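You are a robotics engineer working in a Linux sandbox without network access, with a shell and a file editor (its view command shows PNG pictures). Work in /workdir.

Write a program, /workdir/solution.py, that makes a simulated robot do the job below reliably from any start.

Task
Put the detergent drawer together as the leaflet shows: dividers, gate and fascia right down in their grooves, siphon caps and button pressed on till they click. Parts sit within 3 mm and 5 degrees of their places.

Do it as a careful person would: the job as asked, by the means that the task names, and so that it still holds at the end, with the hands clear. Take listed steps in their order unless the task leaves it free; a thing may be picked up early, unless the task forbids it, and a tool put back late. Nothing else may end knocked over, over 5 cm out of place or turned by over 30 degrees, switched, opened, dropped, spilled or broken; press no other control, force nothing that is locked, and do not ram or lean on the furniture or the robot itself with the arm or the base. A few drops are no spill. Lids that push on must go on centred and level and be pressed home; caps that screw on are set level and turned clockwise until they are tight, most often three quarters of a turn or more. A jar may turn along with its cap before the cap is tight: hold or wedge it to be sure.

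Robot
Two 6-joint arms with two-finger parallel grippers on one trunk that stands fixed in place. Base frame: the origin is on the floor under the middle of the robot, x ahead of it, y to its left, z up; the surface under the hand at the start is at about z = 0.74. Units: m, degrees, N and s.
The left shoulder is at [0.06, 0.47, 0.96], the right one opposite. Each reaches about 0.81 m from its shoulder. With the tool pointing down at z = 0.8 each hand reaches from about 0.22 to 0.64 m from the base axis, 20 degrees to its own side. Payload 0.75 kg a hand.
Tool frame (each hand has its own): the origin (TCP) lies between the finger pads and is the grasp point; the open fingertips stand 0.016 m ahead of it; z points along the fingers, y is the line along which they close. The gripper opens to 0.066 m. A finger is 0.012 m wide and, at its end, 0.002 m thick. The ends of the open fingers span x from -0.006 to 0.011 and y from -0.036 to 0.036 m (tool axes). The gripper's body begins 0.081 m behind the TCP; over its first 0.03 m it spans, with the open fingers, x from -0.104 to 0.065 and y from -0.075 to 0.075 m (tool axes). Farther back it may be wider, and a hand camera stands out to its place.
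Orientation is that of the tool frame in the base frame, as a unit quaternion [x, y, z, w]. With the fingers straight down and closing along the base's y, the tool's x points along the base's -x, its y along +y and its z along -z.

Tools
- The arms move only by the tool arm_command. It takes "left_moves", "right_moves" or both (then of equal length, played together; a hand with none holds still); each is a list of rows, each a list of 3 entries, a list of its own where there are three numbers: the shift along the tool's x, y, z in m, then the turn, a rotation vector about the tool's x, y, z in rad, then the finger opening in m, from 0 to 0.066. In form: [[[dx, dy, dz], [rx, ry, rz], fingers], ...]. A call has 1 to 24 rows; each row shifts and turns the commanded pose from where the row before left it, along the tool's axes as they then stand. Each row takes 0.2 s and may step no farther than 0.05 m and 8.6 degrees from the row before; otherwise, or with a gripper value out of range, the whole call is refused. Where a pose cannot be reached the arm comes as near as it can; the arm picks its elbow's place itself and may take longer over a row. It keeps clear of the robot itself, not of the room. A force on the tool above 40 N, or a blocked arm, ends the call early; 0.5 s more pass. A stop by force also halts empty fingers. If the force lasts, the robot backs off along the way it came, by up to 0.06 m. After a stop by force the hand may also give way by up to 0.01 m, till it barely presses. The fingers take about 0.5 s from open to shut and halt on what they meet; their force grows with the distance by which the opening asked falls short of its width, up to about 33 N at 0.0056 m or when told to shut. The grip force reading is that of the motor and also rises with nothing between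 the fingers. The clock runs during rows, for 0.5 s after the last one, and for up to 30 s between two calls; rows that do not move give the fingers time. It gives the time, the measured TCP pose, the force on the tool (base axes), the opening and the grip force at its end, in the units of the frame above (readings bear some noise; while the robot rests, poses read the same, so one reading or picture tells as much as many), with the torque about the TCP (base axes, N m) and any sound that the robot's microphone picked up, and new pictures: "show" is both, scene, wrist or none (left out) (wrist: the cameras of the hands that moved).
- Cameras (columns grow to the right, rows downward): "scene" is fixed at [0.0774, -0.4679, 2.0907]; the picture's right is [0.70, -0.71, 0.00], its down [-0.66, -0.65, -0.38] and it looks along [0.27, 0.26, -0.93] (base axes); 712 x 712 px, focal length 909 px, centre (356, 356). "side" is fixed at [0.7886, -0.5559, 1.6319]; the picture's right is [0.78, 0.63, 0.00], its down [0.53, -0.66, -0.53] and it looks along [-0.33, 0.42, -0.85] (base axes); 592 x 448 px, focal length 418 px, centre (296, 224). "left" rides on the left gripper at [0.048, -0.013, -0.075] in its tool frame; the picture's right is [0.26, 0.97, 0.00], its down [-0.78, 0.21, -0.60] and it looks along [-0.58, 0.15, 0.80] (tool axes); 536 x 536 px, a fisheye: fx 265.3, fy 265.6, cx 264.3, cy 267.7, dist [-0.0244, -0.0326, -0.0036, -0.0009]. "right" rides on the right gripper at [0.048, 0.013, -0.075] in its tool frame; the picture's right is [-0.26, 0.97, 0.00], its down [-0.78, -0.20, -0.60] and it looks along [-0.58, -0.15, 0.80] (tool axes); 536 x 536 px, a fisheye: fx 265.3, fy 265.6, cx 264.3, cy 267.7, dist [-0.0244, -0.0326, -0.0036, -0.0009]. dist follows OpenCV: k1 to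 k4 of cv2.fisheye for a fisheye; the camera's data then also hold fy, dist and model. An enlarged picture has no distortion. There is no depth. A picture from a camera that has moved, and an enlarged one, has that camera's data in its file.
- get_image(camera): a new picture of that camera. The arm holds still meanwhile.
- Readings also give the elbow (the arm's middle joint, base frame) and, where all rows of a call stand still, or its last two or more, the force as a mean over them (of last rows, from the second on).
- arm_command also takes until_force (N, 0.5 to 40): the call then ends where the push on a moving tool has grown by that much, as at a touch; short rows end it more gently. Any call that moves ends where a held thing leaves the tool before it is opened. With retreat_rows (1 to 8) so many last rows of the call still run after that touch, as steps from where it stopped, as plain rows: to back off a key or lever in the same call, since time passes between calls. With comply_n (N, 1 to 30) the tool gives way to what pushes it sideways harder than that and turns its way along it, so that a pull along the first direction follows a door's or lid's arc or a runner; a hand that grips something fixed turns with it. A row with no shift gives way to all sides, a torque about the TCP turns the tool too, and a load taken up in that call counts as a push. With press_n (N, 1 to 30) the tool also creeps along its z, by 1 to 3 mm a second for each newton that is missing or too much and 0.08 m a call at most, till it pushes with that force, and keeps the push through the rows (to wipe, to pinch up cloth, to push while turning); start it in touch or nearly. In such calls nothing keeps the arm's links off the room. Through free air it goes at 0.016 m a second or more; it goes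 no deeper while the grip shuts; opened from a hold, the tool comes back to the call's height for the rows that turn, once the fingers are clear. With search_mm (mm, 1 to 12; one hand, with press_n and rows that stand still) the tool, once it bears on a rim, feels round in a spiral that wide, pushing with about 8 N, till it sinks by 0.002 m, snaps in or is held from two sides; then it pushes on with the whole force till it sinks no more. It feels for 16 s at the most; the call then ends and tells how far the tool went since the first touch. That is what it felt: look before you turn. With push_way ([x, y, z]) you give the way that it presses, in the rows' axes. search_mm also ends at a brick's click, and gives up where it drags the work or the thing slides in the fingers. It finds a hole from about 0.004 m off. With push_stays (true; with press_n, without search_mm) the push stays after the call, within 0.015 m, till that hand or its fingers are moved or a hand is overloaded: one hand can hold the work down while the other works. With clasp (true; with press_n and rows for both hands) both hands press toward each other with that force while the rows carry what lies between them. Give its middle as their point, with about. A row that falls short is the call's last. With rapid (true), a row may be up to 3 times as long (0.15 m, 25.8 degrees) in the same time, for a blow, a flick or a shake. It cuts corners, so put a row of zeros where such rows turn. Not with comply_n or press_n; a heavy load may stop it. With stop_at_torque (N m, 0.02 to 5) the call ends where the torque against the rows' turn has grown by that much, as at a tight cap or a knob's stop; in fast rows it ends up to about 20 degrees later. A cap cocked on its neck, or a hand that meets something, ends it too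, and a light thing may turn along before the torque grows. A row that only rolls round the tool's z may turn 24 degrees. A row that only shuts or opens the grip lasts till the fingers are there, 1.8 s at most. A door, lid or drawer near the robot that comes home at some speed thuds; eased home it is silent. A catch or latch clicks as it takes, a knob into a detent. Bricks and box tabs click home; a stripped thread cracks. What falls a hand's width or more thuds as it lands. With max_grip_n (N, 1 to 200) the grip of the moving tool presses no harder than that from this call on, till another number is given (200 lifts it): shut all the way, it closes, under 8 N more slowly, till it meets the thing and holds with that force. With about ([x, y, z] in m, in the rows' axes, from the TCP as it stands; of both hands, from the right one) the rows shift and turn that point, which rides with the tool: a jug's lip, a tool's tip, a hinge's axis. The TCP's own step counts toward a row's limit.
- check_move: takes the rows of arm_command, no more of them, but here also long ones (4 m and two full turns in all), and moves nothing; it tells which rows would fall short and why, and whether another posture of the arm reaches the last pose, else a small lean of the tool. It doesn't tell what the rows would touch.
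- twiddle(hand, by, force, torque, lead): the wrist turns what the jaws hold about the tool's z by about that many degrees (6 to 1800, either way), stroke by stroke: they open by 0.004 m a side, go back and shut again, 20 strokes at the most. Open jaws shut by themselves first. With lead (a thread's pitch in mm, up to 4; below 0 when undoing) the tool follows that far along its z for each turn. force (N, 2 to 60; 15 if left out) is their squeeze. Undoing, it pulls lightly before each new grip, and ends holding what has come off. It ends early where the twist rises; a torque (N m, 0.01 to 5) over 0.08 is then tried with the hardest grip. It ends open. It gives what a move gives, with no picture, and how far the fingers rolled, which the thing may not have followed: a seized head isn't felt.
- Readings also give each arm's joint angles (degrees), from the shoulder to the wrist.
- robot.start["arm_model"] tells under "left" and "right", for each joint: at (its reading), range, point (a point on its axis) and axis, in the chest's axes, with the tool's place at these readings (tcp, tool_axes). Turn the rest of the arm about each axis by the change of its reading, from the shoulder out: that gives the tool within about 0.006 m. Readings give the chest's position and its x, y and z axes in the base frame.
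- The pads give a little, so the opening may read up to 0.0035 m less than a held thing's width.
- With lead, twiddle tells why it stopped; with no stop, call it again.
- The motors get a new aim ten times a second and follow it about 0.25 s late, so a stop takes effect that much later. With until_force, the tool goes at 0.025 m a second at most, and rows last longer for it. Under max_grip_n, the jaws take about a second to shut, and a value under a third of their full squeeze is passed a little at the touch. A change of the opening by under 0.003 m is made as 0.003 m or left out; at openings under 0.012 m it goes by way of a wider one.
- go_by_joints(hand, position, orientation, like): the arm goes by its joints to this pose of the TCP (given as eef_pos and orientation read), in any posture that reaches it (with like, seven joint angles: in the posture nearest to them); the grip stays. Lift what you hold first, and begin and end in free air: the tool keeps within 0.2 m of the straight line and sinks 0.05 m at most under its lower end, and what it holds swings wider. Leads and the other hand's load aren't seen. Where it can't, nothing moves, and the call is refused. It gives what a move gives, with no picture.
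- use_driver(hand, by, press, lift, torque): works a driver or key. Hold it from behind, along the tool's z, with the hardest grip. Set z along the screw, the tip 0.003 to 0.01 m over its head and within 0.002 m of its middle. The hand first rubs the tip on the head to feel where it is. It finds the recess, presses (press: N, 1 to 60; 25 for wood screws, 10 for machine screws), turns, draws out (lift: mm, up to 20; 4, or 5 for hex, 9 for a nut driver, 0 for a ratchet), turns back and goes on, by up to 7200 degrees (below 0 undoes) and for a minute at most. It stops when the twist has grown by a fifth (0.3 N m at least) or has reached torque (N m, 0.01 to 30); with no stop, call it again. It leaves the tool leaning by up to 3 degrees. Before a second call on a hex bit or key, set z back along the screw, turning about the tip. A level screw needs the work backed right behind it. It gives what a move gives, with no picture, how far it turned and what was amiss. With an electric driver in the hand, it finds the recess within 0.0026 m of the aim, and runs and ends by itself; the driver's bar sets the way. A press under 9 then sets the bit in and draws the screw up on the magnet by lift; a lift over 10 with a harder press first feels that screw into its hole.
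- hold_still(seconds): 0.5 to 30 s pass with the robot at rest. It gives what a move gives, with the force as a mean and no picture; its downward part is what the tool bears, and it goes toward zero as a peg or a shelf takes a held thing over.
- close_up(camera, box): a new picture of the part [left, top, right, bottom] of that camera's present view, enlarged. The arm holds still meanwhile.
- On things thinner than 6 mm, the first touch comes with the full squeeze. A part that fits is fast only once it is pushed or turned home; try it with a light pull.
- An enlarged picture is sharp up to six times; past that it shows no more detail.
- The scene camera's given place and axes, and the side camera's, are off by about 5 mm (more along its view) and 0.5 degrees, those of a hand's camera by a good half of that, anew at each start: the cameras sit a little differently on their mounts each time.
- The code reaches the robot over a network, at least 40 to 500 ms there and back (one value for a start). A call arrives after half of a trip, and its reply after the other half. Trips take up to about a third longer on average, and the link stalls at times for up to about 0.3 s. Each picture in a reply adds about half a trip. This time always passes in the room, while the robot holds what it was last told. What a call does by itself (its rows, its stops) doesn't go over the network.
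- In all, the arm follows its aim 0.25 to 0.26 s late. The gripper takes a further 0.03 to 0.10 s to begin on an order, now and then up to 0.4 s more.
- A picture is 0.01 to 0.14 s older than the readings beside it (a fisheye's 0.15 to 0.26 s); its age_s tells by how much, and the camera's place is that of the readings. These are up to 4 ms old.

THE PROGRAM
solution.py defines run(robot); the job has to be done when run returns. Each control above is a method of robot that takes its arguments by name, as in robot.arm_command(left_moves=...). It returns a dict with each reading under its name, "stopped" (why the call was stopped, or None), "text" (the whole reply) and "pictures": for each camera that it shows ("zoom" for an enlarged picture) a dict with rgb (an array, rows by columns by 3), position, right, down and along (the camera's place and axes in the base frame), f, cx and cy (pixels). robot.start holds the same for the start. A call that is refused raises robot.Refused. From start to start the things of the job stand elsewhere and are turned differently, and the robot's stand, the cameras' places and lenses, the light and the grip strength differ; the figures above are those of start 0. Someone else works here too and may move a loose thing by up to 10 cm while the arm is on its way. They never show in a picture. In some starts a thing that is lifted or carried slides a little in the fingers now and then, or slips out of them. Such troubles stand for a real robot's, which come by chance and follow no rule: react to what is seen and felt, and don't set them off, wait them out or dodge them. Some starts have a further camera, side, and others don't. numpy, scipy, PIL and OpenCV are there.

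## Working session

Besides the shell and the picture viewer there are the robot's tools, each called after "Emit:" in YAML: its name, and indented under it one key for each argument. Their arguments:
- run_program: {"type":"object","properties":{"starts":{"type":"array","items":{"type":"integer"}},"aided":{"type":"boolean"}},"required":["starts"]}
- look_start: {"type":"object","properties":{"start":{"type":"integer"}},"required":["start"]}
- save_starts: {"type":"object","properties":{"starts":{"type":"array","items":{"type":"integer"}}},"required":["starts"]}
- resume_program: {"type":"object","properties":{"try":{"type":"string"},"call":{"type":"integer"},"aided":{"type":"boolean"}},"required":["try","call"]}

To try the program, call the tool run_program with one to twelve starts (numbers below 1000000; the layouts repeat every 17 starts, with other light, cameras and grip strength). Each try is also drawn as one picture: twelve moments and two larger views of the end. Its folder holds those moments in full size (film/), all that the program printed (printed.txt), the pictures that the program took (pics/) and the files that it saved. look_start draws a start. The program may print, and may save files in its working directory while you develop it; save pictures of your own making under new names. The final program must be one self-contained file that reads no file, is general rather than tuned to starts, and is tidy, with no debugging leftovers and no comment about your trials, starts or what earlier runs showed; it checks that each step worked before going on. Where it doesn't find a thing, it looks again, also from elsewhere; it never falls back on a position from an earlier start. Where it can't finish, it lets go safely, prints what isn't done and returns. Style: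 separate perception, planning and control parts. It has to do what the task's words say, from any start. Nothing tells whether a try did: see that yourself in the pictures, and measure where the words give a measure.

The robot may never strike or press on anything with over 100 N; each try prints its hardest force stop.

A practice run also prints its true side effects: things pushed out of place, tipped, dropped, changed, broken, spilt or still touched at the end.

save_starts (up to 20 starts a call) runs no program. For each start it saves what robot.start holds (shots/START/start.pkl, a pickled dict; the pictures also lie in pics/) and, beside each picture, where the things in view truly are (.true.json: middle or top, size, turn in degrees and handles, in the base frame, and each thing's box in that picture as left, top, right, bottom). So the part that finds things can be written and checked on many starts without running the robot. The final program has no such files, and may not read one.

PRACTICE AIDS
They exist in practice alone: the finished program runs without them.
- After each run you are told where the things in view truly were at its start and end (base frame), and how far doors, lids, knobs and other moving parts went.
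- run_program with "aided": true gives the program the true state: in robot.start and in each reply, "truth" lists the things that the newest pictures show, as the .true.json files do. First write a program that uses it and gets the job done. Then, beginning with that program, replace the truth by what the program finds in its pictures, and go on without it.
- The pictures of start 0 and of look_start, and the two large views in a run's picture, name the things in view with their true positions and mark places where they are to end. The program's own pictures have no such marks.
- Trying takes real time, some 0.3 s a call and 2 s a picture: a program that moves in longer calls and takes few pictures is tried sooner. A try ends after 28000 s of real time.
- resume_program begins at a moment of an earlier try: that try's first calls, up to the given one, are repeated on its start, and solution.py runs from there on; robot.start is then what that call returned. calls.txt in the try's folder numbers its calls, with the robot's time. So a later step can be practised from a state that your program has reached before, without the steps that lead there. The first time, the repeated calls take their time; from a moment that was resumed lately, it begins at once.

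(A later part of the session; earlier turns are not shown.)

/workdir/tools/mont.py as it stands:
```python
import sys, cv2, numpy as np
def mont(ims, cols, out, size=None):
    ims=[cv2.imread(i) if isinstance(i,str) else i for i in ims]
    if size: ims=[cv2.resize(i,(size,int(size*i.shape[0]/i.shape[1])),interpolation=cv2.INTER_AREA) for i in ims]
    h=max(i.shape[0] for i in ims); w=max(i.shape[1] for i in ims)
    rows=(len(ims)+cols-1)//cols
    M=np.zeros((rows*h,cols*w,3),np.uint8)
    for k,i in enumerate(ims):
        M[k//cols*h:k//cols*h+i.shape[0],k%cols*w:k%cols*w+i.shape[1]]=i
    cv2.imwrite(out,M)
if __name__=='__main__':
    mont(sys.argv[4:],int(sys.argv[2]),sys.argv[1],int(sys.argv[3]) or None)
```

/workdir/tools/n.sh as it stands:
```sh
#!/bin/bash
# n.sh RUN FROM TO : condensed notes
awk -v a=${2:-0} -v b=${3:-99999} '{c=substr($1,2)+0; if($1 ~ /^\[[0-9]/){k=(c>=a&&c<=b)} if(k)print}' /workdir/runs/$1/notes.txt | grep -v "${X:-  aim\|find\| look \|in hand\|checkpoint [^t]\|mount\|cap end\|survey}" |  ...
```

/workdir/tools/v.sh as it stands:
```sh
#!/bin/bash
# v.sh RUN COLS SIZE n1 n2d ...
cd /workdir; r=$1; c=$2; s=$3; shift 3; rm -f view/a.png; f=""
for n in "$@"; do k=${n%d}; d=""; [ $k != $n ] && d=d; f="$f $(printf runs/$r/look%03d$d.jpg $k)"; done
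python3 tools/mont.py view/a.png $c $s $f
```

```bash
cd /workdir && tools/v.sh 053_start138 3 640 125 126 128 133 134 137 && X=zzzz W=170 tools/n.sh 053_start138 415 520 | head -70
```

```text
[415 867s] look 120 [ 0.08 -0.12 0.2 0.04 0.08 -0. ] drawe:0.77 divid:0.68 cover:0.56 butto:0.65
[415 867s] off seat button 0.65 [0.09 0.17 0.78] 0.792
[415 867s] checkpoint done button
[415 867s] next fascia None -inf best -1.6
[415 867s] station [ 0.45 -0.1 ] 0 -2.2 -2.2
[419 883s] look 121 [-0.82 0.36 -0.11 -0.05 -0.09 0.14] drawe:0.73 divid:0.80 cover:0.68 gate:0.55 butto:0.34 long :0.44 short:0.15
[419 883s] slide to [ 0.45 -0.1 ] 0.427 19
[419 883s] take drawer right -3.75 lean 15.0 [-70.22 56.5 45. ] 0.003 0.013
[422 889s] look 122 [-0.19 -0.26 -0.22 -0.03 0.07 -0.05] drawe:0.63 divid:0.67 cover:0.61 long :0.52 short:0.20
[423 893s] aim [ 1.61 0.69 2.76 0.2 -0.6 -0.17] [-7.6 -6.5 1.7]
[424 893s] look 123 [ 0.43 0.19 -0.54 -0.07 0.14 0.15] drawe:0.66 divid:0.48 cover:0.58 long :0.58
[425 895s] aim [0.03 2.82 1.04 0.34 0.03 0.22] [-3.9 -3.9 1.4]
[426 897s] aim [-2.32 -1.2 -2.15 -0.33 0.46 -0.11] [0.5 0.2 2.2]
[427 900s] aim [-0.15 -0.68 -1.29 -0.36 0.22 0.12] [ 0. -0.3 1.6]
[428 901s] gripped [-0.34 0.37 0.38] 0.002
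[435 919s] look 124 [-1.65 0.89 1.21 0.12 -0.07 0.64] drawe:0.76 sipho:0.56 cover:0.72 gate:0.47 butto:0.56 long :0.43 short:0.07
[435 919s] slid to [ 0.45 -0.1 ] 0.700
[435 919s] next fascia -2.4 -2.4 best -1.6
[439 936s] look 125 [ 0.71 -0.18 0.59 0.13 -0. 0.17] drawe:0.73 divid:0.76 cover:0.65 fasci:0.55
[439 936s] take fascia left -3.76 lean 18.0 [-6. 5.03 69.97] 0.012 0.013
[443 943s] look 126 [ 0.02 -0.14 0.18 0.11 0.06 0.2 ] divid:0.80 fasci:0.48
[444 946s] aim [-0.52 0.4 0. -0.1 0.21 0.04] [ 1.1 -0.7 3.1]
[445 946s] look 127 [ 0.28 -0.33 -0.12 0.02 -0.05 -0.01] divid:0.84 fasci:0.50
[446 948s] aim [ 0.5 0.6 -0.85 0.17 -0.24 0.2 ] [1.1 0.2 2.4]
[447 949s] gripped [ 0.07 -0.48 0.61] 0.011
[450 952s] in hand [0. 0. 0. 0. 0. 0.]
[450 952s] look 128 [-0.43 -0.06 0.44 -0.02 -0.13 0.04] drawe:0.85 divid:0.83 fasci:0.45
[453 970s] checkpoint hover
[455 970s] in hand [0. 0. 0. 0. 0. 0.]
[455 970s] look 129 [ 0.43 0.17 -2.98 -0.15 -0.09 -0.01] drawe:0.48 cover:0.47 gate:0.50 long :0.37 fasci:0.57 short:0.16
[455 970s] rel [-8.67 2.9 25.89 -6.57 2.26 38.43] 25.4
[455 970s] try 1 [ 0. -63. 0.] False
[456 974s] aim [ 1.79 -0.89 5.64 -0.47 -0.2 -0.15] [ 8.1 -15.5 -1.5]
[458 974s] look 130 [-0.06 -0.03 1.08 -0.24 0.07 -0.04] drawe:0.67 cover:0.67 gate:0.60 long :0.43 fasci:0.57 short:0.22
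[458 974s] rel [-7.51 -5.51 0.13 -6.69 -5.92 10.14] 11.1
[459 978s] aim [-0.75 -0.77 0.64 -0.12 0.1 0.19] [ 8.2 -15.6 -2.1]
[460 980s] aim [-0.5 0.63 -0.06 -0.2 -0.15 -0.02] [ 8.5 -14.6 -2.9]
[461 982s] aim [-0.65 -0.18 0.8 0.13 0.04 0.13] [ 8. -15.6 -1.8]
[463 982s] look 131 [-0.16 0.1 0.48 0.11 0.23 -0.02] drawe:0.64 cover:0.63 gate:0.67 long :0.44 fasci:0.56 short:0.19
[463 982s] rel [-2.93 -3.86 1.96 -1.74 -4.15 10.48] 0.8
[466 986s] in hand [0. 0. 0. 0. 0. 0.]
[466 986s] look 132 [ 0.09 -0.01 -0.36 -0.1 0.11 -0.02] drawe:0.61 cover:0.62 gate:0.76 long :0.44 fasci:0.60 short:0.23
[466 986s] rel [ -1.6 1.29 -10.84 -0.2 1.13 -4.53] 12.1
[466 986s] down 0.000
[469 992s] in hand [0. 0. 0. 0. 0. 0.]
[469 992s] look 133 [ 0.3 0.12 -0.76 0.13 -0.16 0.08] drawe:0.54 cover:0.42 gate:0.51 long :0.40 fasci:0.59
[469 992s] rel [ -1.01 0.33 -46.2 0.68 0.28 -43.28] 49.1
[471 998s] checkpoint released
[472 998s] look 134 [ 0.06 -0.03 -0.12 -0.24 0.01 -0.13] drawe:0.56 divid:0.65 cover:0.56 gate:0.75 long :0.42 fasci:0.57
[472 998s] off seat fascia 0.57 [-0.14 -0.58 1.61] 2.833
[477 1016s] heights [33.59 38.83 20.52 7.17 -3.34 -3.71]
[477 1016s] look 135 [-0.02 -0.01 0.8 -0.19 0.11 -0.01] drawe:0.60 cover:0.73 gate:0.69 long :0.37 fasci:0.68 short:0.34
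[477 1016s] off seat fascia 0.68 [-1.29 0.28 4.89] 6.258
[478 1021s] aim [-0.71 -0.6 -0.27 0. 0. 0.12] [1.9 1.8 2.2]
[479 1021s] look 136 [ 0.02 -0.12 -0.43 -0.26 -0.06 -0.02] drawe:0.63 cover:0.70 gate:0.73 long :0.38 fasci:0.63
[480 1025s] aim [-0.93 -0.66 -0.28 -0.14 0.06 0.09] [1.3 1. 2.3]
[481 1027s] pressed 6 0.0 [ 0.83 0.71 -8.67] [0.64 0.44 7.41] proud 0.5
[485 1032s] look 137 [-0.01 0.1 0.47 0.1 0.06 -0. ] drawe:0.59 cover:0.71 gate:0.68 long :0.38 fasci:0.69 short:0.34
[485 1032s] off seat fascia 0.69 [-1.27 -0.3 2.07] 2.594
[485 1032s] checkpoint done fascia
[495 1041s] find siphon board 0.75 [ 0.5 -0.43 0.75] [0. 0. 1.]
[495 1041s] find divider board 0.63 [0.47 0.17 0.75] [-0. -0. 1.]
[495 1041s] find leaflet 0.79 [ 0.75 -0.02 0.87] [-0.01 -0.01 1. ]
[495 1041s] survey [('drawer', (0.64)), ('cover', (0.71)), ('gate', (0.68)), ('cap', 0.0), ('cap', 0.0), ('button', (0.19)), ('long divider', (0.38)), ('fascia', (0.69)),
```

View /workdir/view/a.png

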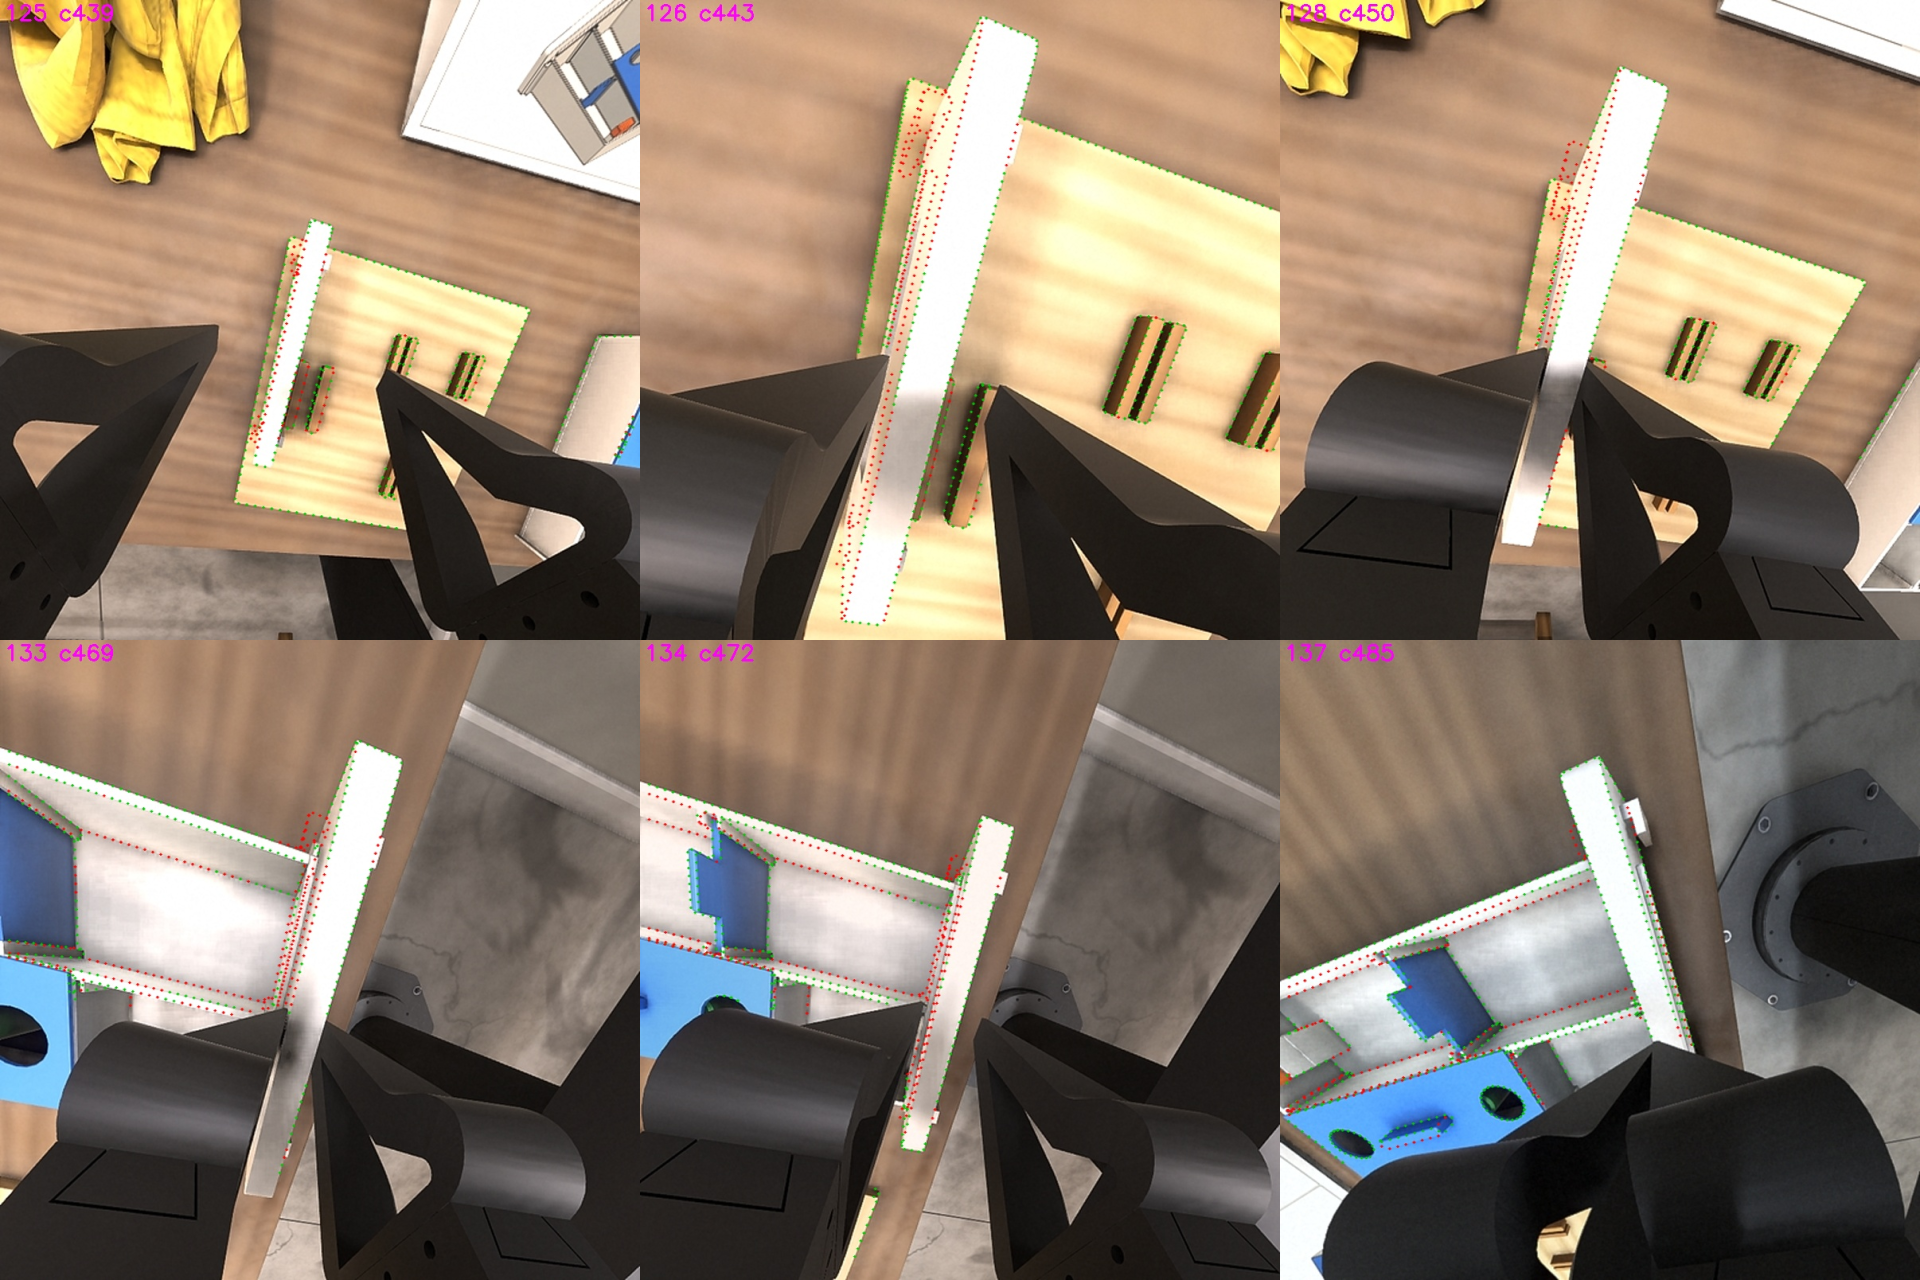

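```bash
cd /workdir && cat src/30_edges.py
```

```text
# ======================================================================================
# Perception: fitting shapes to the edges in pictures
# ======================================================================================

TONES = ("other", "white", "blue", "green", "orange", "grey", "wood", "peg", "hole", "robot", "finger")
TONE = {name: i for i, name in enumerate(TONES)}
LIGHTNESS = np.array([0.33, 0.95, 0.45, 0.40, 0.50, np.nan, 0.62, 0.33, np.nan, np.nan, 0.05])


class Frame:
    """A pose relative to a parent frame (or the room), with how well it is known."""

    def __init__(self, T, parent=None, spread=None):
        self.T, self.parent = T.copy(), parent
        self.expected, self.information = None, None
        if spread is not None:
            self.expect(spread)

    def expect(self, spread, T=None):
        """Lets fits move the frame; spread is in mm and degrees along its own axes."""
        if T is not None:
            self.T = T.copy()
        sigma = np.asarray(spread, float) * MM_DEG
        self.expected, self.information = self.T.copy(), np.diag(sigma ** -2.0)

    def world(self):
        return self.T if self.parent is None else self.parent.world() @ self.T

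    def chain(self):
        return [self] + (self.parent.chain() if self.parent else [])


class Body:
    """Solids that ride on a frame."""

    def __init__(self, solids, frame):
        self.solids, self.frame = solids, frame

    def middle(self):
        return apply(self.frame.world(), self.solids[0].centre)


class View:
    """One undistorted picture, and the frame of the camera that took it."""

    def __init__(self, picture, frame):
        self.frame, self.f = frame, picture["f"]
        self.centre = np.array([picture["cx"], picture["cy"]]) - 0.5
        self.rgb = picture["rgb"]
        self.image = np.asarray(self.rgb, np.float32)
        cv2.GaussianBlur(self.image, (0, 0), 0.7, dst=self.image)
        self.size = np.array(self.rgb.shape[1::-1])
        self.blockers = []

    def project(self, points):
        local = apply(inverse(self.frame.world()), points)
        return local[..., :2] / np.maximum(local[..., 2:], 1e-3) * self.f + self.centre

    def rays(self, pixels):
        plane = (np.asarray(pixels, float) - self.centre) / self.f
        local = np.concatenate([plane, np.ones(plane.shape[:-1] + (1,))], -1)
        return unit(local) @ self.frame.world()[:3, :3].T

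    def contains(self, pixels, margin=2):
        return ((pixels >= margin) & (pixels <= self.size - 1 - margin)).all(-1)

    def clip(self, ends, T):
        """Which straight lines, given by their ends in the frame T, cross the picture, and their parts that do."""
        x, y, z = np.moveaxis(apply(inverse(self.frame.world()) @ T, ends), -1, 0)
        low, high = (4 - self.centre) / self.f, (self.size - 5 - self.centre) / self.f
        a, b = np.stack([z - 0.02, x - low[0] * z, high[0] * z - x, y - low[1] * z, high[1] * z - y]).transpose(2, 0, 1)
        crossing = a / np.where(a == b, 1, a - b)
        shares = np.c_[np.where(a < 0, crossing, 0).max(0), np.where(b < 0, crossing, 1).min(0)]
        inside = (shares[:, 0] < shares[:, 1]) & ((a >= 0) | (b >= 0)).all(0)
        return inside, (ends[:, :1] + shares[..., None] * (ends[:, 1:] - ends[:, :1]))[inside]

    def sample(self, pixels, image=None):
        image = self.image if image is None else image
        grid = pixels.reshape(len(pixels), -1, 2).astype(np.float32)
        values = cv2.remap(image, grid[..., 0], grid[..., 1], cv2.INTER_LINEAR,
                           borderMode=cv2.BORDER_REPLICATE)
        return values.reshape(pixels.shape[:-1] + image.shape[2:])


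def cast(bodies, origin, rays):
    """What each ray meets first: distance, tone, surface normal, the body's index and that of its solid."""
    depth = np.full(len(rays), np.inf)
    tone, (owner, piece) = np.zeros(len(rays), int), np.full((2, len(rays)), -1)
    normal = np.tile(Z, (len(rays), 1))
    for index, body in enumerate(bodies):
        T = body.frame.world()
        local_origin, local_rays = apply(inverse(T), origin), rays @ T[:3, :3]
        for number, solid in enumerate(body.solids):
            towards = solid.centre - local_origin
            slack = towards @ towards - solid.radius ** 2
            close = np.flatnonzero(local_rays @ towards >= np.sqrt(slack) if slack > 0
                                   else np.ones(len(rays), bool))
            if not len(close):
                continue
            t, face = solid.cast(local_origin, local_rays[close])
            nearer = t < depth[close]
            hit = close[nearer]
            depth[hit], tone[hit], owner[hit], piece[hit] = t[nearer], TONE[solid.tone], index, number
            normal[hit] = solid.normals[face[nearer]] @ T[:3, :3].T
    return depth, tone, normal, owner, piece


def tone_match(tone, colours, lenient=True):
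    """How well colours (..., 3) suit the tones of their rows, from 0 to 1; glare washes them out."""
    r, g, b = np.moveaxis(colours + 6.0, -1, 0)
    blue = ramp(b / r, 1.05, 1.4)
    green = ramp(g / np.maximum(r, b), 1.08, 1.3)
    orange = ramp(r / g, 1.5, 1.8) * ramp(r / b, 2.4, 3.2)
    plain = 1 - np.maximum(np.maximum(blue, green), orange)
    pale = ramp(b / r, 0.55, 0.75)
    glare = lenient * ramp(colours.max(-1), 205, 230)
    by_tone = {"blue": np.maximum(blue, glare * ramp(b / r, 0.98, 1.08)),
               "green": np.maximum(green, glare * ramp(g / np.maximum(r, b), 1.0, 1.1)),
               "orange": np.maximum(orange, glare * ramp(r / b, 1.05, 1.3)),
               "grey": plain * pale,
               "white": plain * (0.3 + 0.7 * pale) * ramp(g, 35, 70),
               "wood": plain * (1 - ramp(b / r, 0.72, 0.9))}
    match = np.ones(r.shape)
    for name, value in by_tone.items():
        rows = tone == TONE[name]
        match[rows] = value[rows]
    return match


class Edges:
    """Points on the edges of a body that a view should show, and what the view has there."""

    def __init__(self, view, body, bodies, spacing, reach):
        self.view, self.body = view, body
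        self._choose_points(spacing)
        if len(self.points):
            self._keep_visible([b for b in bodies if b is not body] + view.blockers, reach)
        if len(self.points):
            self._share_weight(spacing)
            self._read_profiles(reach)

    def _choose_points(self, spacing):
        view, T = self.view, self.body.frame.world()
        eye = apply(inverse(T), view.frame.world()[:3, 3])
        ends = []
        for solid in self.body.solids:
            plain = solid.tone == "hole" or np.ptp(solid.corners, axis=0).min() > min(4 * norm(eye) / view.f, MM)
            facing = (solid.normals @ eye > solid.offsets)[solid.edge_faces] & plain
            pair = solid.normals[solid.edge_faces]
            sharp = (pair[:, 0] * pair[:, 1]).sum(1) < 0.85
            ends.append(solid.corners[solid.edges[(facing[:, 0] != facing[:, 1]) | (facing.all(1) & sharp)]])
        piece = np.repeat(np.arange(len(ends)), [len(lines) for lines in ends])
        inside, ends = view.clip(np.concatenate(ends), T)
        pixels = view.project(apply(T, ends))
        length = norm(pixels[:, 1] - pixels[:, 0], axis=1)
        counts = np.round(np.where(length > 2.5, np.maximum(length / spacing, 1), 0)).astype(int)
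        edge = np.repeat(np.arange(len(ends)), counts)
        share = (np.arange(len(edge)) - np.repeat(np.cumsum(counts) - counts, counts) + 0.5) / counts[edge]
        near, far = apply(inverse(view.frame.world()) @ T, ends[edge])[..., 2].T
        along = ends[edge, 1] - ends[edge, 0]
        self.points = ends[edge, 0] + along * (share * near / (share * near + (1 - share) * far))[:, None]
        self.along, self.piece = unit(along), piece[inside][edge]
        self.weight = np.minimum(length[edge] / counts[edge] / spacing, 1.0)
        self.pixels = view.project(apply(T, self.points))
        tangent = unit(pixels[edge, 1] - pixels[edge, 0])
        self.normal = np.c_[-tangent[:, 1], tangent[:, 0]]

    def _keep(self, rows):
        for name in ("points", "along", "pixels", "normal", "weight"):
            setattr(self, name, getattr(self, name)[rows])

    def _keep_visible(self, others, reach):
        view, count = self.view, len(self.points)
        eye = view.frame.world()[:3, 3]
        distance = norm(apply(self.body.frame.world(), self.points) - eye, axis=1)
        rays = view.rays(np.concatenate([self.pixels - 0.25 * self.normal, self.pixels + 0.25 * self.normal]))
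        rays, depth, tone, normal, owner, piece = (a.reshape((2, count) + a.shape[1:]) for a in
                                                   (rays, *cast([self.body] + others, eye, rays)))
        slack = np.maximum(0.4 * MM, 3 * distance / view.f)
        grazed = (distance - np.minimum(depth, distance)) * np.abs((normal * rays).sum(-1)) < 0.3 * distance / view.f
        clear = (depth > distance - slack) | (owner == 0) & (grazed | (piece == self.piece))
        seen = clear.all(0) & (owner == 0).any(0)
        step = (depth.max(0) > distance + 3 * slack)
        crease = (normal[0] * normal[1]).sum(1) < 0.85
        keep = seen & (step | crease | (tone[0] != tone[1])) & (tone != TONE["robot"]).all(0)
        shade = LIGHTNESS[tone] * (0.6 + 0.4 * np.clip(normal[..., 2], 0, 1))
        contrast = np.nan_to_num(np.log(shade[1] / shade[0]))
        self._keep(keep)
        self.tones = tone[:, keep]
        self.polarity = np.where(np.abs(contrast) > 0.4, np.sign(contrast), 0)[keep]
        self.outline = self.tones[0] != self.tones[1]

    def _share_weight(self, spacing):
        """Edges that fall together in the picture count as one, and inner ones as half an outline."""
        a, b = cKDTree(self.pixels).query_pairs(spacing, output_type="ndarray").T
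        apart = self.pixels[a] - self.pixels[b]
        across = np.abs((apart * self.normal[a]).sum(1))
        along = np.sqrt(np.maximum((apart ** 2).sum(1) - across ** 2, 0))
        parallel = np.abs((self.normal[a] * self.normal[b]).sum(1)) > 0.9
        overlap = parallel * ramp(across, 2.5, 1) * np.maximum(1 - along / (0.8 * spacing), 0)
        crowd = self.weight + sum(np.bincount(i, overlap * self.weight[j], len(self.weight)) for i, j in ((a, b), (b, a)))
        self.weight = self.weight / np.maximum(crowd, 1) * np.where(self.outline, 1.0, 0.5)

    def _read_profiles(self, reach):
        view = self.view
        self.pitch = max(1.0, reach / 16)
        image = view.image if self.pitch < 1.5 else cv2.GaussianBlur(view.image, (0, 0), 0.5 * self.pitch)
        count = int(np.ceil(reach / self.pitch)) + 2
        offsets = np.arange(-count, count + 1) * self.pitch
        line = self.pixels[:, None] + offsets[:, None] * self.normal[:, None]
        tangent = np.c_[self.normal[:, 1], -self.normal[:, 0]][:, None] * 1.5 * self.pitch
        back, middle, ahead = (view.sample(line + k * tangent, image) for k in (-1, 0, 1))
        colours = (back + middle + ahead) / 3
        level = colours.mean(2)
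        scale = 25.0 + (level[:, 1:-3] + level[:, 3:-1]) / 2
        change = (colours[:, 3:-1] - colours[:, 1:-3]) / scale[..., None]
        lengthwise = norm((ahead - back)[:, 2:-2], axis=2) / scale / 1.5
        strength = np.maximum(norm(change, axis=2) - 1.5 * lengthwise, 0)
        wrong_way = change.sum(2) * self.polarity[:, None] < 0
        suits = 1.0
        for side, near, beyond in ((0, colours[:, :-4], colours[:, 4:]), (1, colours[:, 4:], colours[:, :-4])):
            unblurred = np.maximum(near + 0.3 * (near - beyond), 0.4 * near)
            suits = suits * np.maximum(tone_match(self.tones[side], near), tone_match(self.tones[side], unblurred, False))
            vivid = np.isin(self.tones[side], [TONE[t] for t in ("blue", "green", "orange")]) & self.outline
            suits *= 1 - 0.8 * vivid[:, None] * tone_match(self.tones[side], beyond, False) ** 2 * (self.pitch > 1.5)
            wrong_way[vivid] = False
        slope = norm(colours[:, 3:-1] - colours[:, 1:-3], axis=2)
        left, centre, right = slope[:, :-2], slope[:, 1:-1], slope[:, 2:]
        peak = (centre > left) & (centre >= right)
        fine = 0.5 * (left - right) / np.minimum(left - 2 * centre + right, -1e-6)
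        quality = strength ** 2 / (strength ** 2 + 0.12 ** 2) * (0.1 + 0.9 * suits)
        quality = (quality * np.where(wrong_way, 0.1, 1) * view.contains(line[:, 2:-2]))[:, 1:-1] * peak
        best = np.argsort(-quality, axis=1)[:, :5]
        self.quality = np.take_along_axis(quality, best, 1)
        self.found = np.take_along_axis(offsets[3:-3] + self.pitch * np.clip(fine, -0.5, 0.5), best, 1)

    def offsets(self, T=None):
        """How far the points now lie, along their normals, from where they were laid out."""
        T = self.body.frame.world() if T is None else T
        return ((self.view.project(apply(T, self.points)) - self.pixels) * self.normal).sum(1)

    def pull(self, sigma):
        """For each point: how far its edge is away in pixels, and how much that is to be trusted."""
        miss = self.found - self.offsets()[:, None]
        belief = self.quality * np.exp(-0.5 * (miss / sigma) ** 2)
        total = belief.sum(1) + 1e-9
        return (belief * miss).sum(1) / total, self.weight * total / (total + 0.15)

    def support(self, sigma=1.0):
        """For each point, from 0 to 1, how clearly the picture has an edge right there."""
        miss = self.found - self.offsets()[:, None]
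        return (self.quality * np.exp(-0.5 * (miss / sigma) ** 2)).max(1)

    def jacobian(self, frame):
        """Change of the offsets with a nudge of the frame."""
        sign = (frame in self.body.frame.chain()) - (frame in self.view.frame.chain())
        if not sign:
            return np.zeros((len(self.points), 6))
        camera, F = self.view.frame.world(), frame.world()
        world = apply(self.body.frame.world(), self.points)
        local = apply(inverse(camera), world)
        depth = np.maximum(local[:, 2:], 1e-3)
        gradient = np.c_[self.normal, -(self.normal * local[:, :2]).sum(1, keepdims=True) / depth]
        gradient = (gradient * self.view.f / depth) @ camera[:3, :3].T @ F[:3, :3]
        return sign * np.c_[gradient, np.cross(apply(inverse(F), world), gradient)]


def lay_out(views, targets, others, spacing, reach):
    """Edges of all targets in all views; reach is in metres at the target."""
    result = []
    for view, body in itertools.product(views, targets):
        distance = norm(body.middle() - view.frame.world()[:3, 3])
        pixels = float(np.clip(reach * view.f / distance, 4, 110))
        edges = Edges(view, body, dict.fromkeys([*targets, *others]), spacing, pixels)
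        if len(edges.points):
            edges.reach = pixels
            result.append(edges)
    return result


def improve(groups, frames, pulls):
    """One Gauss-Newton step of the frames; pulls holds each group's misses and their weights."""
    size = 6 * len(frames)
    information, gradient = np.zeros((size, size)), np.zeros(size)
    for edges, (miss, weight) in zip(groups, pulls):
        J = np.hstack([edges.jacobian(frame) for frame in frames])
        information += (J * weight[:, None]).T @ J
        gradient += J.T @ (weight * miss)
    for k, frame in enumerate(frames):
        block = slice(6 * k, 6 * k + 6)
        information[block, block] += frame.information
        gradient[block] -= frame.information @ difference(frame.expected, frame.T)
    for frame, step in zip(frames, np.linalg.solve(information, gradient).reshape(-1, 6)):
        frame.T = nudged(frame.T, step)
    return information


def settle(groups, frames, shares):
    """Draws the edges onto what was found, over a shrinking range."""
    for share in shares:
        pulls = []
        for edges in groups:
            sigma = max(share * edges.reach, 0.9 * edges.pitch)
            miss, trust = edges.pull(sigma)
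            pulls.append((miss, trust / (sigma ** 2 * max(1.0, trust.sum() / 60))))
        information = improve(groups, frames, pulls)
    return information


def edge_maps(image, faint):
    """For each of eight ways across an edge, from 0 to 1: how clearly a picture has such an edge."""
    across, down = (cv2.Sobel(image, cv2.CV_32F, k, 1 - k).reshape(image.shape) / 4 for k in (1, 0))
    maps = np.float32([norm(across * np.cos(a) + down * np.sin(a), axis=2) for a in np.arange(8) * np.pi / 8])
    maps = np.maximum(maps - np.roll(maps, 4, 0), 0)
    return maps / (maps + faint)


def sweep(view, groups, reach, roll, count=3):
    """The best few shifts, turns and scalings in the picture of all these edges together."""
    pixels, normal, weight = (np.concatenate([getattr(g, name) for g in groups]) for name in ("pixels", "normal", "weight"))
    centre, chosen = pixels.mean(0), slice(None, None, len(pixels) // 250 + 1)
    pixels, normal, weight = pixels[chosen] - centre, normal[chosen], weight[chosen]
    cell = max(reach / 30, 2.0)
    span, size = int(reach / cell) + 1, max(np.percentile(norm(pixels, axis=1), 80), cell)
    small = cv2.resize(np.log(view.image + 25), None, fx=1 / cell, fy=1 / cell, interpolation=cv2.INTER_AREA)
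    maps = ndimage.gaussian_filter(edge_maps(small, 0.15), (0, 0.8, 0.8))
    margin = 2 * span + 2
    maps = np.pad(maps, ((0, 0), (margin, margin), (margin, margin)), constant_values=maps.mean())
    turns = int(np.radians(roll) * size / cell / 2)
    found = []
    for angle, scale in itertools.product(np.arange(-turns, turns + 1) * 2 * cell / size, (0.95, 1, 1.05)):
        M = scale * np.array([[np.cos(angle), -np.sin(angle)], [np.sin(angle), np.cos(angle)]])
        cells = np.round((pixels @ M.T + centre + 0.5) / cell - 0.5).astype(int) + margin - span
        cells = np.clip(cells, 0, np.array(maps.shape[:0:-1]) - 2 * span - 1)
        bins = np.round((np.arctan2(normal[:, 1], normal[:, 0]) + angle) * 8 / np.pi).astype(int) % 8
        total = sum(w * maps[k, y:y + 2 * span + 1, x:x + 2 * span + 1] for (x, y), k, w in zip(cells, bins, weight))
        for _ in range(count):
            _, best, _, at = cv2.minMaxLoc(total)
            cv2.circle(total, at, 3, 0.0, -1)
            found.append((best, M, (np.array(at) - span) * cell))
    kept = []
    for _, M, shift in sorted(found, key=lambda match: -match[0]):
        if len(kept) < count and all(norm(shift - s) + size * norm(M - N, 2) > 4 * cell for N, s in kept):
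            kept.append((M, shift))
    return [[((g.pixels - centre) @ (M - np.eye(2)).T + shift) for g in groups] for M, shift in kept], cell


def search(view, targets, frames, others, reach, roll):
    """Like fit, for edges that may lie far off: up to reach (m at the targets) and roll (degrees)."""
    groups = lay_out([view], targets, others, 11, 0)
    start, best = [frame.T for frame in frames], None
    if sum(len(g.points) for g in groups) < 6:
        return
    distance = np.median([norm(g.body.middle() - view.frame.world()[:3, 3]) for g in groups])
    matches, cell = sweep(view, groups, min(reach * view.f / distance, 250), roll)
    for moves in matches:
        for frame, T in zip(frames, start):
            frame.T = T
        for _ in range(4):
            improve(groups, frames, [((move * g.normal).sum(1) - g.offsets(), g.weight / (4 * cell) ** 2)
                                     for g, move in zip(groups, moves)])
        outcome = fit([view], targets, frames, others, 3 * cell * distance / view.f, 0.002)
        merit = sum(outcome.merit(target) for target in targets)
        if best is None or merit > best[0]:
            best = merit, [frame.T for frame in frames]
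    for frame, T in zip(frames, best[1]):
        frame.T = T


def fit(views, targets, frames, others=(), reach=0.004, finest=0.0011):
    """Moves the frames till the targets' edges lie on those of the views, coarse to fine."""
    reaches = [reach]
    while reaches[-1] > finest:
        reaches.append(reaches[-1] / 2.5)
    for r in reaches:
        groups = lay_out(views, targets, others, 7 if r == reaches[-1] else 11, r)
        information = settle(groups, frames, (0.5, 0.5, 0.4, 0.3, 0.25, 0.2, 0.15, 0.15))
    return Fit(groups, frames, information)


class Fit:
    """The outcome of a fit."""

    def __init__(self, groups, frames, information):
        self.groups, self.frames = groups, frames
        self.covariance = np.linalg.inv(information)

    def _tally(self, body, chosen):
        rows = [(g.weight * chosen(g), g.support(1.2 * g.pitch)) for g in self.groups if g.body is body]
        return sum(weight.sum() for weight, _ in rows), sum(weight @ support for weight, support in rows)

    def amount(self, body):
        return self._tally(body, lambda edges: 1)[0]

    def score(self, body, chosen=lambda edges: 1):
        """The share of the body's expected edges, or of some chosen ones, that the pictures bear out."""
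        amount, met = self._tally(body, chosen)
        return met / (amount + 3)

    def merit(self, body, chosen=lambda edges: 1):
        """Edges borne out less edges missed: for choosing between rival poses."""
        amount, met = self._tally(body, chosen)
        return met - 0.22 * (amount + 3)

    def spread(self, frame):
        k = 6 * self.frames.index(frame)
        return np.sqrt(np.diag(self.covariance)[k:k + 6]) / MM_DEG
```

```bash
cd /workdir && cat src/47_world.py; cat tools/dev.py
```

```text
# ======================================================================================
# Perception: keeping track of everything
# ======================================================================================

FIRM_GRIP = (1.0, 0.5, 0.8, 1.2, 2, 1.2)


class Trouble(Exception):
    """A step did not go as planned."""


def cube(middle, half):
    return middle + np.array(box(*[(-half, half)] * 3))


class World:
    """The things on the table, as the fixed cameras and the hands' cameras show them."""

    REGION = np.array(box((0.2, 0.72), (-0.62, 0.48), (TABLE + BOARD,)))

    def __init__(self, robot):
        self.camera = FixedCamera(robot, "scene")
        self.things, self.fixtures, self.edge = [], [], None

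    def named(self, name):
        return [thing for thing in self.things if thing.name == name]

    @property
    def drawer(self):
        return self.named("drawer")[0]

    @property
    def boards(self):
        return [thing for thing in self.things if thing.kind.tone == "wood"]

    def loose(self, name=None):
        """The parts, or those of one name, that are not yet in their seats."""
        return [thing for thing in self.things if not thing.seated and thing.name not in FURNITURE and name in (None, thing.name)]

    def obstacles(self, but=()):
        return [thing for thing in self.things if not thing.held and thing not in but] + self.fixtures

    def survey(self, parts, zoom=3):
        """Finds the furniture and these loose parts from above, with the arms out of the way."""
        view = self.camera.view(self.REGION, zoom)
        if self.edge is None:
            self._place_camera(view)
        chart = Chart(view)
        self.edge = chart.edge if self.edge is None else self.edge
        found, cloth = self._find_drawer(view, chart), chart.cloth()
        if cloth:
            chart.strike_out(cloth)
        find_all(FURNITURE[1:], view, chart, found, self.things)
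        names = [thing.name for thing in found]
        found += [thing for thing in self.things if thing.held or thing.name in FURNITURE and thing.name not in names]
        self._find_loose(view, chart, found, parts)
        if not self.fixtures:
            self.fixtures = [self._side_wall()] + [cloth] * bool(cloth)
        note("survey", [(t.name, round(t.score, 2)) for t in found])  #DEV

    def _place_camera(self, view):
        """Corrects the fixed camera's pose by the drawer and the boards, which stand flat on the table."""
        chart = Chart(view)
        found = self._find_drawer(view, chart)
        find_all(FURNITURE[1:3], view, chart, found)
        for thing in found:
            thing.loosen(15, 0.02, 0.02, 3)
        fit([view], found, [view.frame] + [thing.frame for thing in found], reach=0.004)

    def _find_drawer(self, view, chart):
        """The drawer, and what is in it."""
        if not self.named("drawer"):
            found = []
            find_all(["drawer"], view, chart, found)
            if not found:
                raise Trouble("the drawer is not to be seen")
            return found
        drawer, parts = self.drawer, self.with_parts(self.drawer)[1:]
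        white = chart.maps["white"]
        chart.maps["white"] = np.maximum(white, chart.maps["blue"] * any(part.name == "cover" for part in parts))
        guesses = [shifted(T, Z * (TABLE - T[2, 3])) for T in chart.guesses(drawer.kind, [], 3)]
        guesses += [T @ pose(rotation=rot(Z, 180)) for T in guesses]
        chart.maps["white"] = white
        drawer.score = best_fit(view, drawer, [drawer.pose()] + guesses, [], 0.012, parts)
        if drawer.score < 0.25:
            raise Trouble("the drawer is not to be seen")
        chart.strike_out(drawer, tones=("white", "grey"))
        for part in parts:
            chart.strike_out(part, 3, ("grey", part.kind.tone))
        return [drawer] + parts

    def search_from(self, arm, parts):
        """Looks for those of these parts that are missing with a hand's camera."""
        region = apply(arm.camera.frame.world(), box((-0.3, 0.3), (-0.3, 0.3), (0.3,)))
        view = self.look(arm, region)[0]
        chart = Chart(view)
        for thing in self.things:
            if thing.kind.tone != "wood":
                chart.strike_out(thing)
        self._find_loose(view, chart, self.things, parts)

    def _find_loose(self, view, chart, known, names):
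        """Makes the known things, and those of these names that the view shows beside them, all there is."""
        missing = [name for name in KINDS for _ in range(names.count(name) - [t.name for t in known].count(name))]
        find_all(missing, view, chart, known, self.things)
        self.things = known
        for thing in known:
            if thing.frame.parent is None:
                thing.square_up()
                if thing.name == "cap" and thing.lies():
                    thing.loosen(1, 1, 0.5, 1)
                    tell_ends(view, thing, fit([view], [thing], [thing.frame], known, 0.001))

    def _side_wall(self):
        """The table ends at a wall on the right: the hands stay near the things on that side."""
        y = min(thing.corners()[:, 1].min() for thing in self.things) / MM - 140
        return Body(solids("other", box((-100, 1000), (y - 200, y), (0, 2000))), Frame(np.eye(4)))

    def look(self, arm, points, detail=None, sought=None, checked=None, doubted=False, aloft=False):
        """Fits the tool and the things in view to the hand's pictures of some points, and of a detail.

        A thing that is sought may have been moved, and if doubted may lie another way round;
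        one that is checked may stand off its seat. Aloft, what the hand holds touches nothing else.
        """
        views = [arm.view(region) for region in (points, detail) if region is not None]
        view, tool, doubt = views[0], arm.frame, arm.loosen()
        seen = self._shown_by(view)
        standing = [thing for thing in seen if not thing.held]
        movable = [thing for thing in seen if thing in (arm.holds, checked) or not (thing.seated or thing.held)]
        for thing in self.things:
            thing.score = 0.0
        if not standing:
            return views
        distance = min(norm(thing.middle() - view.frame.world()[:3, 3]) for thing in standing)
        shift, turn = np.sqrt(np.diag(doubt).reshape(2, 3).max(1))
        reach = 3 * np.hypot(shift, turn * distance)
        if reach > 0.006:
            search(view, standing, [tool], seen, reach, np.degrees(2.5 * turn))
        if sought in standing:
            sought.loosen(15, 0.05, 0.1, 8) if sought.name in FURNITURE else sought.loosen(15, 3, 1, 8)
            search(view, [t for t in self.with_parts(sought) if t in seen], [sought.frame], seen, 0.02, 12)
            if doubted and sought.name not in FURNITURE:
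                sought.square_up()
                best_fit(view, sought, [sought.pose()] + rivals(sought, self.things, view.frame.world()[:3, 3]), seen, 0.003)
        for thing in standing:
            if thing.name == "drawer" or thing.name == "long divider" and thing is sought:
                self._try_lengthwise(view, thing, seen)
        if checked in seen:
            self._try_heights(view, checked, seen)
        if sought and arm.holds in seen:
            self._find_in_hand(views[-1], arm.holds, seen)
            if aloft:
                self._find_slide(views[-1], arm.holds, seen)
        for thing in movable:
            self._loosen(thing, tool, thing is sought or thing is checked)
        outcome = fit(views, seen, [tool] + [thing.frame for thing in movable], (), 0.003, 0.0008)
        for thing in seen:
            thing.score = outcome.score(thing)
            thing.lay_on(self.things, view.frame.world()[:3, 3])
        if max(thing.score for thing in standing) > 0.3:
            arm.calibration.learn(tool.T, outcome.covariance[:6, :6])
        show(views, outcome, arm, seen)  #DEV
        for thing in seen:
            if thing.name == "cap" and not thing.seated and (aloft or not thing.held):
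                tell_ends(views[-1], thing, outcome)
        return views

    def _shown_by(self, view):
        return [thing for thing in self.things if thing.name != "leaflet"
                and view.contains(view.project(apply(thing.pose(), thing.kind.skin)), -20).sum() > 4]

    def watch(self, watcher, thing, view):
        """Finds how a part lies between the pads, from its own hand's view and one from the side."""
        side, pads = watcher.view(cube(thing.middle(), max(0.04, 0.8 * thing.kind.radius))), thing.frame.parent.T @ pose(PADS)
        seen, T, tried = self._shown_by(side), thing.frame.T, []
        watcher.frame.expect((3, 3, 3, 1, 1, 1))
        backdrop = fit([side], self.with_parts(self.drawer), [watcher.frame], seen, 0.006, 0.0008)
        stride = min(np.degrees(0.005 / thing.kind.radius), 12)
        for turn, across, along in box((0, -1, 1, -2, 2), (0, -5, 5), (0, -5, 5)):
            thing.frame.T = turned(shifted(T, np.array([across, 0, along]) * MM), rot(Y, turn * stride), PADS)
            thing.loosen_about(pads, (3, 0.4, 3, 1, 6, 1))
            merit = fit([side, view], [thing], [thing.frame], self.things, 0.003, 0.0015).merit(thing)
            tried.append((merit - 4 * any((turn, across, along)), thing.frame.T))
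        thing.frame.T = max(tried, key=lambda rival: rival[0])[1]
        thing.loosen_about(pads, FIRM_GRIP)
        outcome = fit([side, view], [thing], [thing.frame], self.things, 0.0015, 0.0008)
        outcome.groups += backdrop.groups  #DEV
        show([side, view], outcome, watcher, seen)  #DEV
        note("watched", difference(pose(PADS), thing.frame.T @ inverse(T) @ pose(PADS)) / MM_DEG, np.sort([m for m, _ in tried])[::-1][:45:4].round())  #DEV

    def with_parts(self, thing):
        return [other for other in self.things if thing.frame in other.frame.chain()]

    def _try_lengthwise(self, view, thing, others):
        """A long thing's long edges fit wherever it is along its length: tries it at several places.

        The long divider, which only its ribs tell from its reverse, is also tried end for end.
        """
        bodies = [part for part in self.with_parts(thing) if part in others]
        T, tried = thing.frame.T, []
        span, turns, tilt = (15, (0,), 0.05) if thing.name == "drawer" else (30, (0, 180), 0.5)
        for turn, shift in itertools.product(turns, range(-span, span + 1, 3)):
            thing.frame.T = T @ pose(shift * MM * X, rot(Z, turn))
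            thing.loosen(2, tilt, 0.1, 0.5)
            outcome = fit([view], bodies, [thing.frame], others, 0.002, 0.002)
            merit = sum(map(outcome.merit, bodies))
            if len(turns) > 1:
                merit += outcome.merit(thing, lambda edges: np.abs(edges.along[:, 0]) < 0.5)
            tried.append((merit - 0.1 * abs(shift), thing.frame.T) if shift or turn else (merit + 2, T))
        thing.frame.T = max(tried, key=lambda rival: rival[0])[1]
        if (np.array(gap(T, thing.frame.T)) > (0.001, 90)).any(): note("lengthwise", thing.name, (difference(T, thing.frame.T) / MM_DEG)[[0, 5]], np.array([m for m, _ in tried]).round())  #DEV

    def _try_heights(self, view, thing, others):
        """A part may have stuck on its way down."""
        T, tried = thing.frame.T, []
        for height in (0, 5, 10, 16, 22, 30):
            thing.frame.T = shifted(T, height * MM * Z)
            self._loosen(thing, None, True)
            outcome = fit([view], [thing], [thing.frame], others, 0.002, 0.002)
            tried.append((outcome.merit(thing) - 3 - 0.1 * height, thing.frame.T) if height else (outcome.merit(thing), T))
        thing.frame.T = max(tried, key=lambda rival: rival[0])[1]
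        if thing.frame.T is not T: note("heights", np.array([m for m, _ in tried]))  #DEV

    @staticmethod
    def _find_in_hand(view, thing, others):
        """A held thing may have slid or turned between the pads."""
        T, pads = thing.frame.T, thing.frame.parent.T @ pose(PADS)
        thing.loosen_about(pads, FIRM_GRIP)
        outcome = fit([view], [thing], [thing.frame], others, 0.002, 0.001)
        best = (outcome.merit(thing) + 2 + 0.05 * outcome.amount(thing), T)
        thing.frame.T = thing.as_gripped
        thing.loosen_about(pads, FIRM_GRIP)
        merit = fit([view], [thing], [thing.frame], others, 0.002, 0.001).merit(thing)
        best = max(best, (merit, thing.frame.T), key=lambda rival: rival[0])
        thing.frame.T = T
        thing.loosen_about(pads, (3, 0.5, 2, 1.5, 6, 1.5))
        for angle, across, along in itertools.product((0, -4, 4, -9, 9), (0, -4, 4), (0, 4)):
            thing.frame.T = turned(shifted(T, np.array([across, 0, along]) * MM), rot(Y, angle), PADS)
            merit = fit([view], [thing], [thing.frame], others, 0.002, 0.001).merit(thing)
            slid = norm(apply(thing.frame.T @ inverse(T), PADS) - PADS) / MM
            best = max(best, (merit - 0.25 * slid ** 2, thing.frame.T), key=lambda rival: rival[0])
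        thing.frame.T = best[1]
        note("  in hand", difference(T @ inverse(T) @ pose(PADS), best[1] @ inverse(T) @ pose(PADS)) / MM_DEG)  #DEV

    @staticmethod
    def _find_slide(view, thing, others):
        """A plate that has slid down looks like one that is off centre; but the pads keep it centred."""
        T, tool = thing.frame.T, thing.frame.parent.T
        square, down, tried = thing.between_pads(T), unit(-tool[2, :3] * (1, 0, 1)), []
        for slide in (0, 4):
            thing.frame.T = shifted(square, slide * MM * down)
            thing.loosen_about(tool @ pose(PADS, np.c_[np.cross(Y, down), Y, down]), (1, 0.15, 4, 0.7, 2, 0.7))
            tried.append((fit([view], [thing], [thing.frame], others, 0.002, 0.0008).merit(thing) - slide / 4, thing.frame.T))
        slid = max(tried, key=lambda rival: rival[0])[1]
        thing.frame.T = slid if norm(apply(slid @ inverse(square), PADS) - PADS) > 0.002 else T
        if thing.frame.T is not T: note("slid in hand", (apply(slid @ inverse(square), PADS) - PADS) / MM)  #DEV

    @staticmethod
    def _loosen(thing, tool, unsure):
        if thing.held:
            thing.loosen_about(tool.T @ pose(PADS), FIRM_GRIP)
        elif thing.kind.tone == "wood":
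            thing.loosen(0.5, 0.05, 0.1, 0.2)
        elif thing.name == "drawer":
            thing.loosen(5 if unsure else 2, 0.05, 0.1, 3 if unsure else 1)
        elif thing.seated:
            thing.loosen(*((2, 1, 4, 2) if thing.name == "cover" else (0.35, 1, 5, 0.7)))
        else:
            thing.loosen(5 if unsure else 1.5, 2, 0.7, 4 if unsure else 2)
import glob, json, os, sys, pickle
import numpy as np, cv2
np.set_printoptions(precision=3,suppress=True,linewidth=170)
def load_src(upto='99'):
    g={'__name__':'sol'}
    for f in sorted(glob.glob('/workdir/src/*.py')):
        if os.path.basename(f)[:2]<=upto: exec(compile(open(f).read(),f,'exec'),g)
    g.pop('__name__');return g
def pic(path):
    d=json.load(open(path[:-4]+'.json'));d['rgb']=cv2.imread(path)[:,:,::-1].copy();d['path']=path
    return d
def campose(p):
    T=np.eye(4);R=np.c_[p['right'],p['down'],p['along']];u,_,v=np.linalg.svd(R);T[:3,:3]=u@v;T[:3,3]=p['position'];return T
def draw(view,groups,scale=1,crop=None):
    im=cv2.resize(view.rgb[:,:,::-1],None,fx=scale,fy=scale,interpolation=cv2.INTER_CUBIC)
    for g in groups:
        if g.view is not view: continue
        T=g.body.frame.world();px=view.project(g.points@T[:3,:3].T+T[:3,3]);s=g.support(1.2*g.pitch)
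        for p,q in zip(px,s):
            c=(0,200,0) if q>0.4 else (0,0,255)
            cv2.circle(im,tuple(int(v) for v in ((p+0.5)*scale-0.5)*16),int(16*max(1,scale*0.6)),c,-1,cv2.LINE_AA,4)
    return im
def readlog(run):
    out=[];f=open(run+'/log.pkl','rb')
    while True:
        try: out.append(pickle.load(f))
        except EOFError: return out
sys.path.insert(0,'/workdir/tools')
from mont import mont
def looks(run,detail=False):
    """yield (n, record, picture) for each stored look"""
    L=readlog(run);files=sorted(glob.glob(run+'/pics/*_zoom.png'),key=lambda f:int(os.path.basename(f).split('_')[0]))
    off=len(open(run+'/calls.txt').readlines())-(len(L)-1);zooms=[i+off for i,e in enumerate(L) if e[0]=='close_up'];files=files[-len(zooms):]
    for f in sorted(glob.glob(run+'/look*.pkl')):
        d=pickle.load(open(f,'rb'));two=os.path.exists(f[:-4]+'d.jpg')
        if d['call'] in zooms and len(files)==len(zooms) and (two or not detail): yield int(f[-7:-4]),d,files[zooms.index(d['call'])-(two and not detail)]
class Replay:
    """fake robot that hands out the stored pictures of a run from a call on"""
    Refused=KeyError
    def __init__(s,run,call):
        s.L=readlog(run);s.i=call;s.start=s.L[0][2]
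        zf=sorted(glob.glob(run+'/pics/*_zoom.png'),key=lambda f:int(os.path.basename(f).split('_')[0]))
        sf=sorted(glob.glob(run+'/pics/*_scene.png'),key=lambda f:int(os.path.basename(f).split('_')[0]))
        zi=[i for i,e in enumerate(s.L) if e[0]=='close_up'];si=[i for i,e in enumerate(s.L) if e[0]=='get_image']
        s.files=dict(zip(zi[::-1],zf[::-1]));s.files.update(zip(si[::-1],sf[::-1]));s.surveys=si
    def nxt(s,name,key):
        s.i+=1
        while s.L[s.i][0]!=name: s.i+=1
        r=dict(s.L[s.i][2]);p=dict(r['pictures'][key]);p['rgb']=cv2.imread(s.files[s.i])[:,:,::-1].copy();r['pictures']={key:p};return r
    def get_image(s,camera): return s.nxt('get_image',camera)
    def close_up(s,camera,box): return s.nxt('close_up','zoom')
def state(G,run,call):
    G["Thing"].astray=False
    class R:
        Refused=KeyError
    return G['restore'](R(),'/workdir/runs/%s/state%03d.pkl'%(run,call))
```

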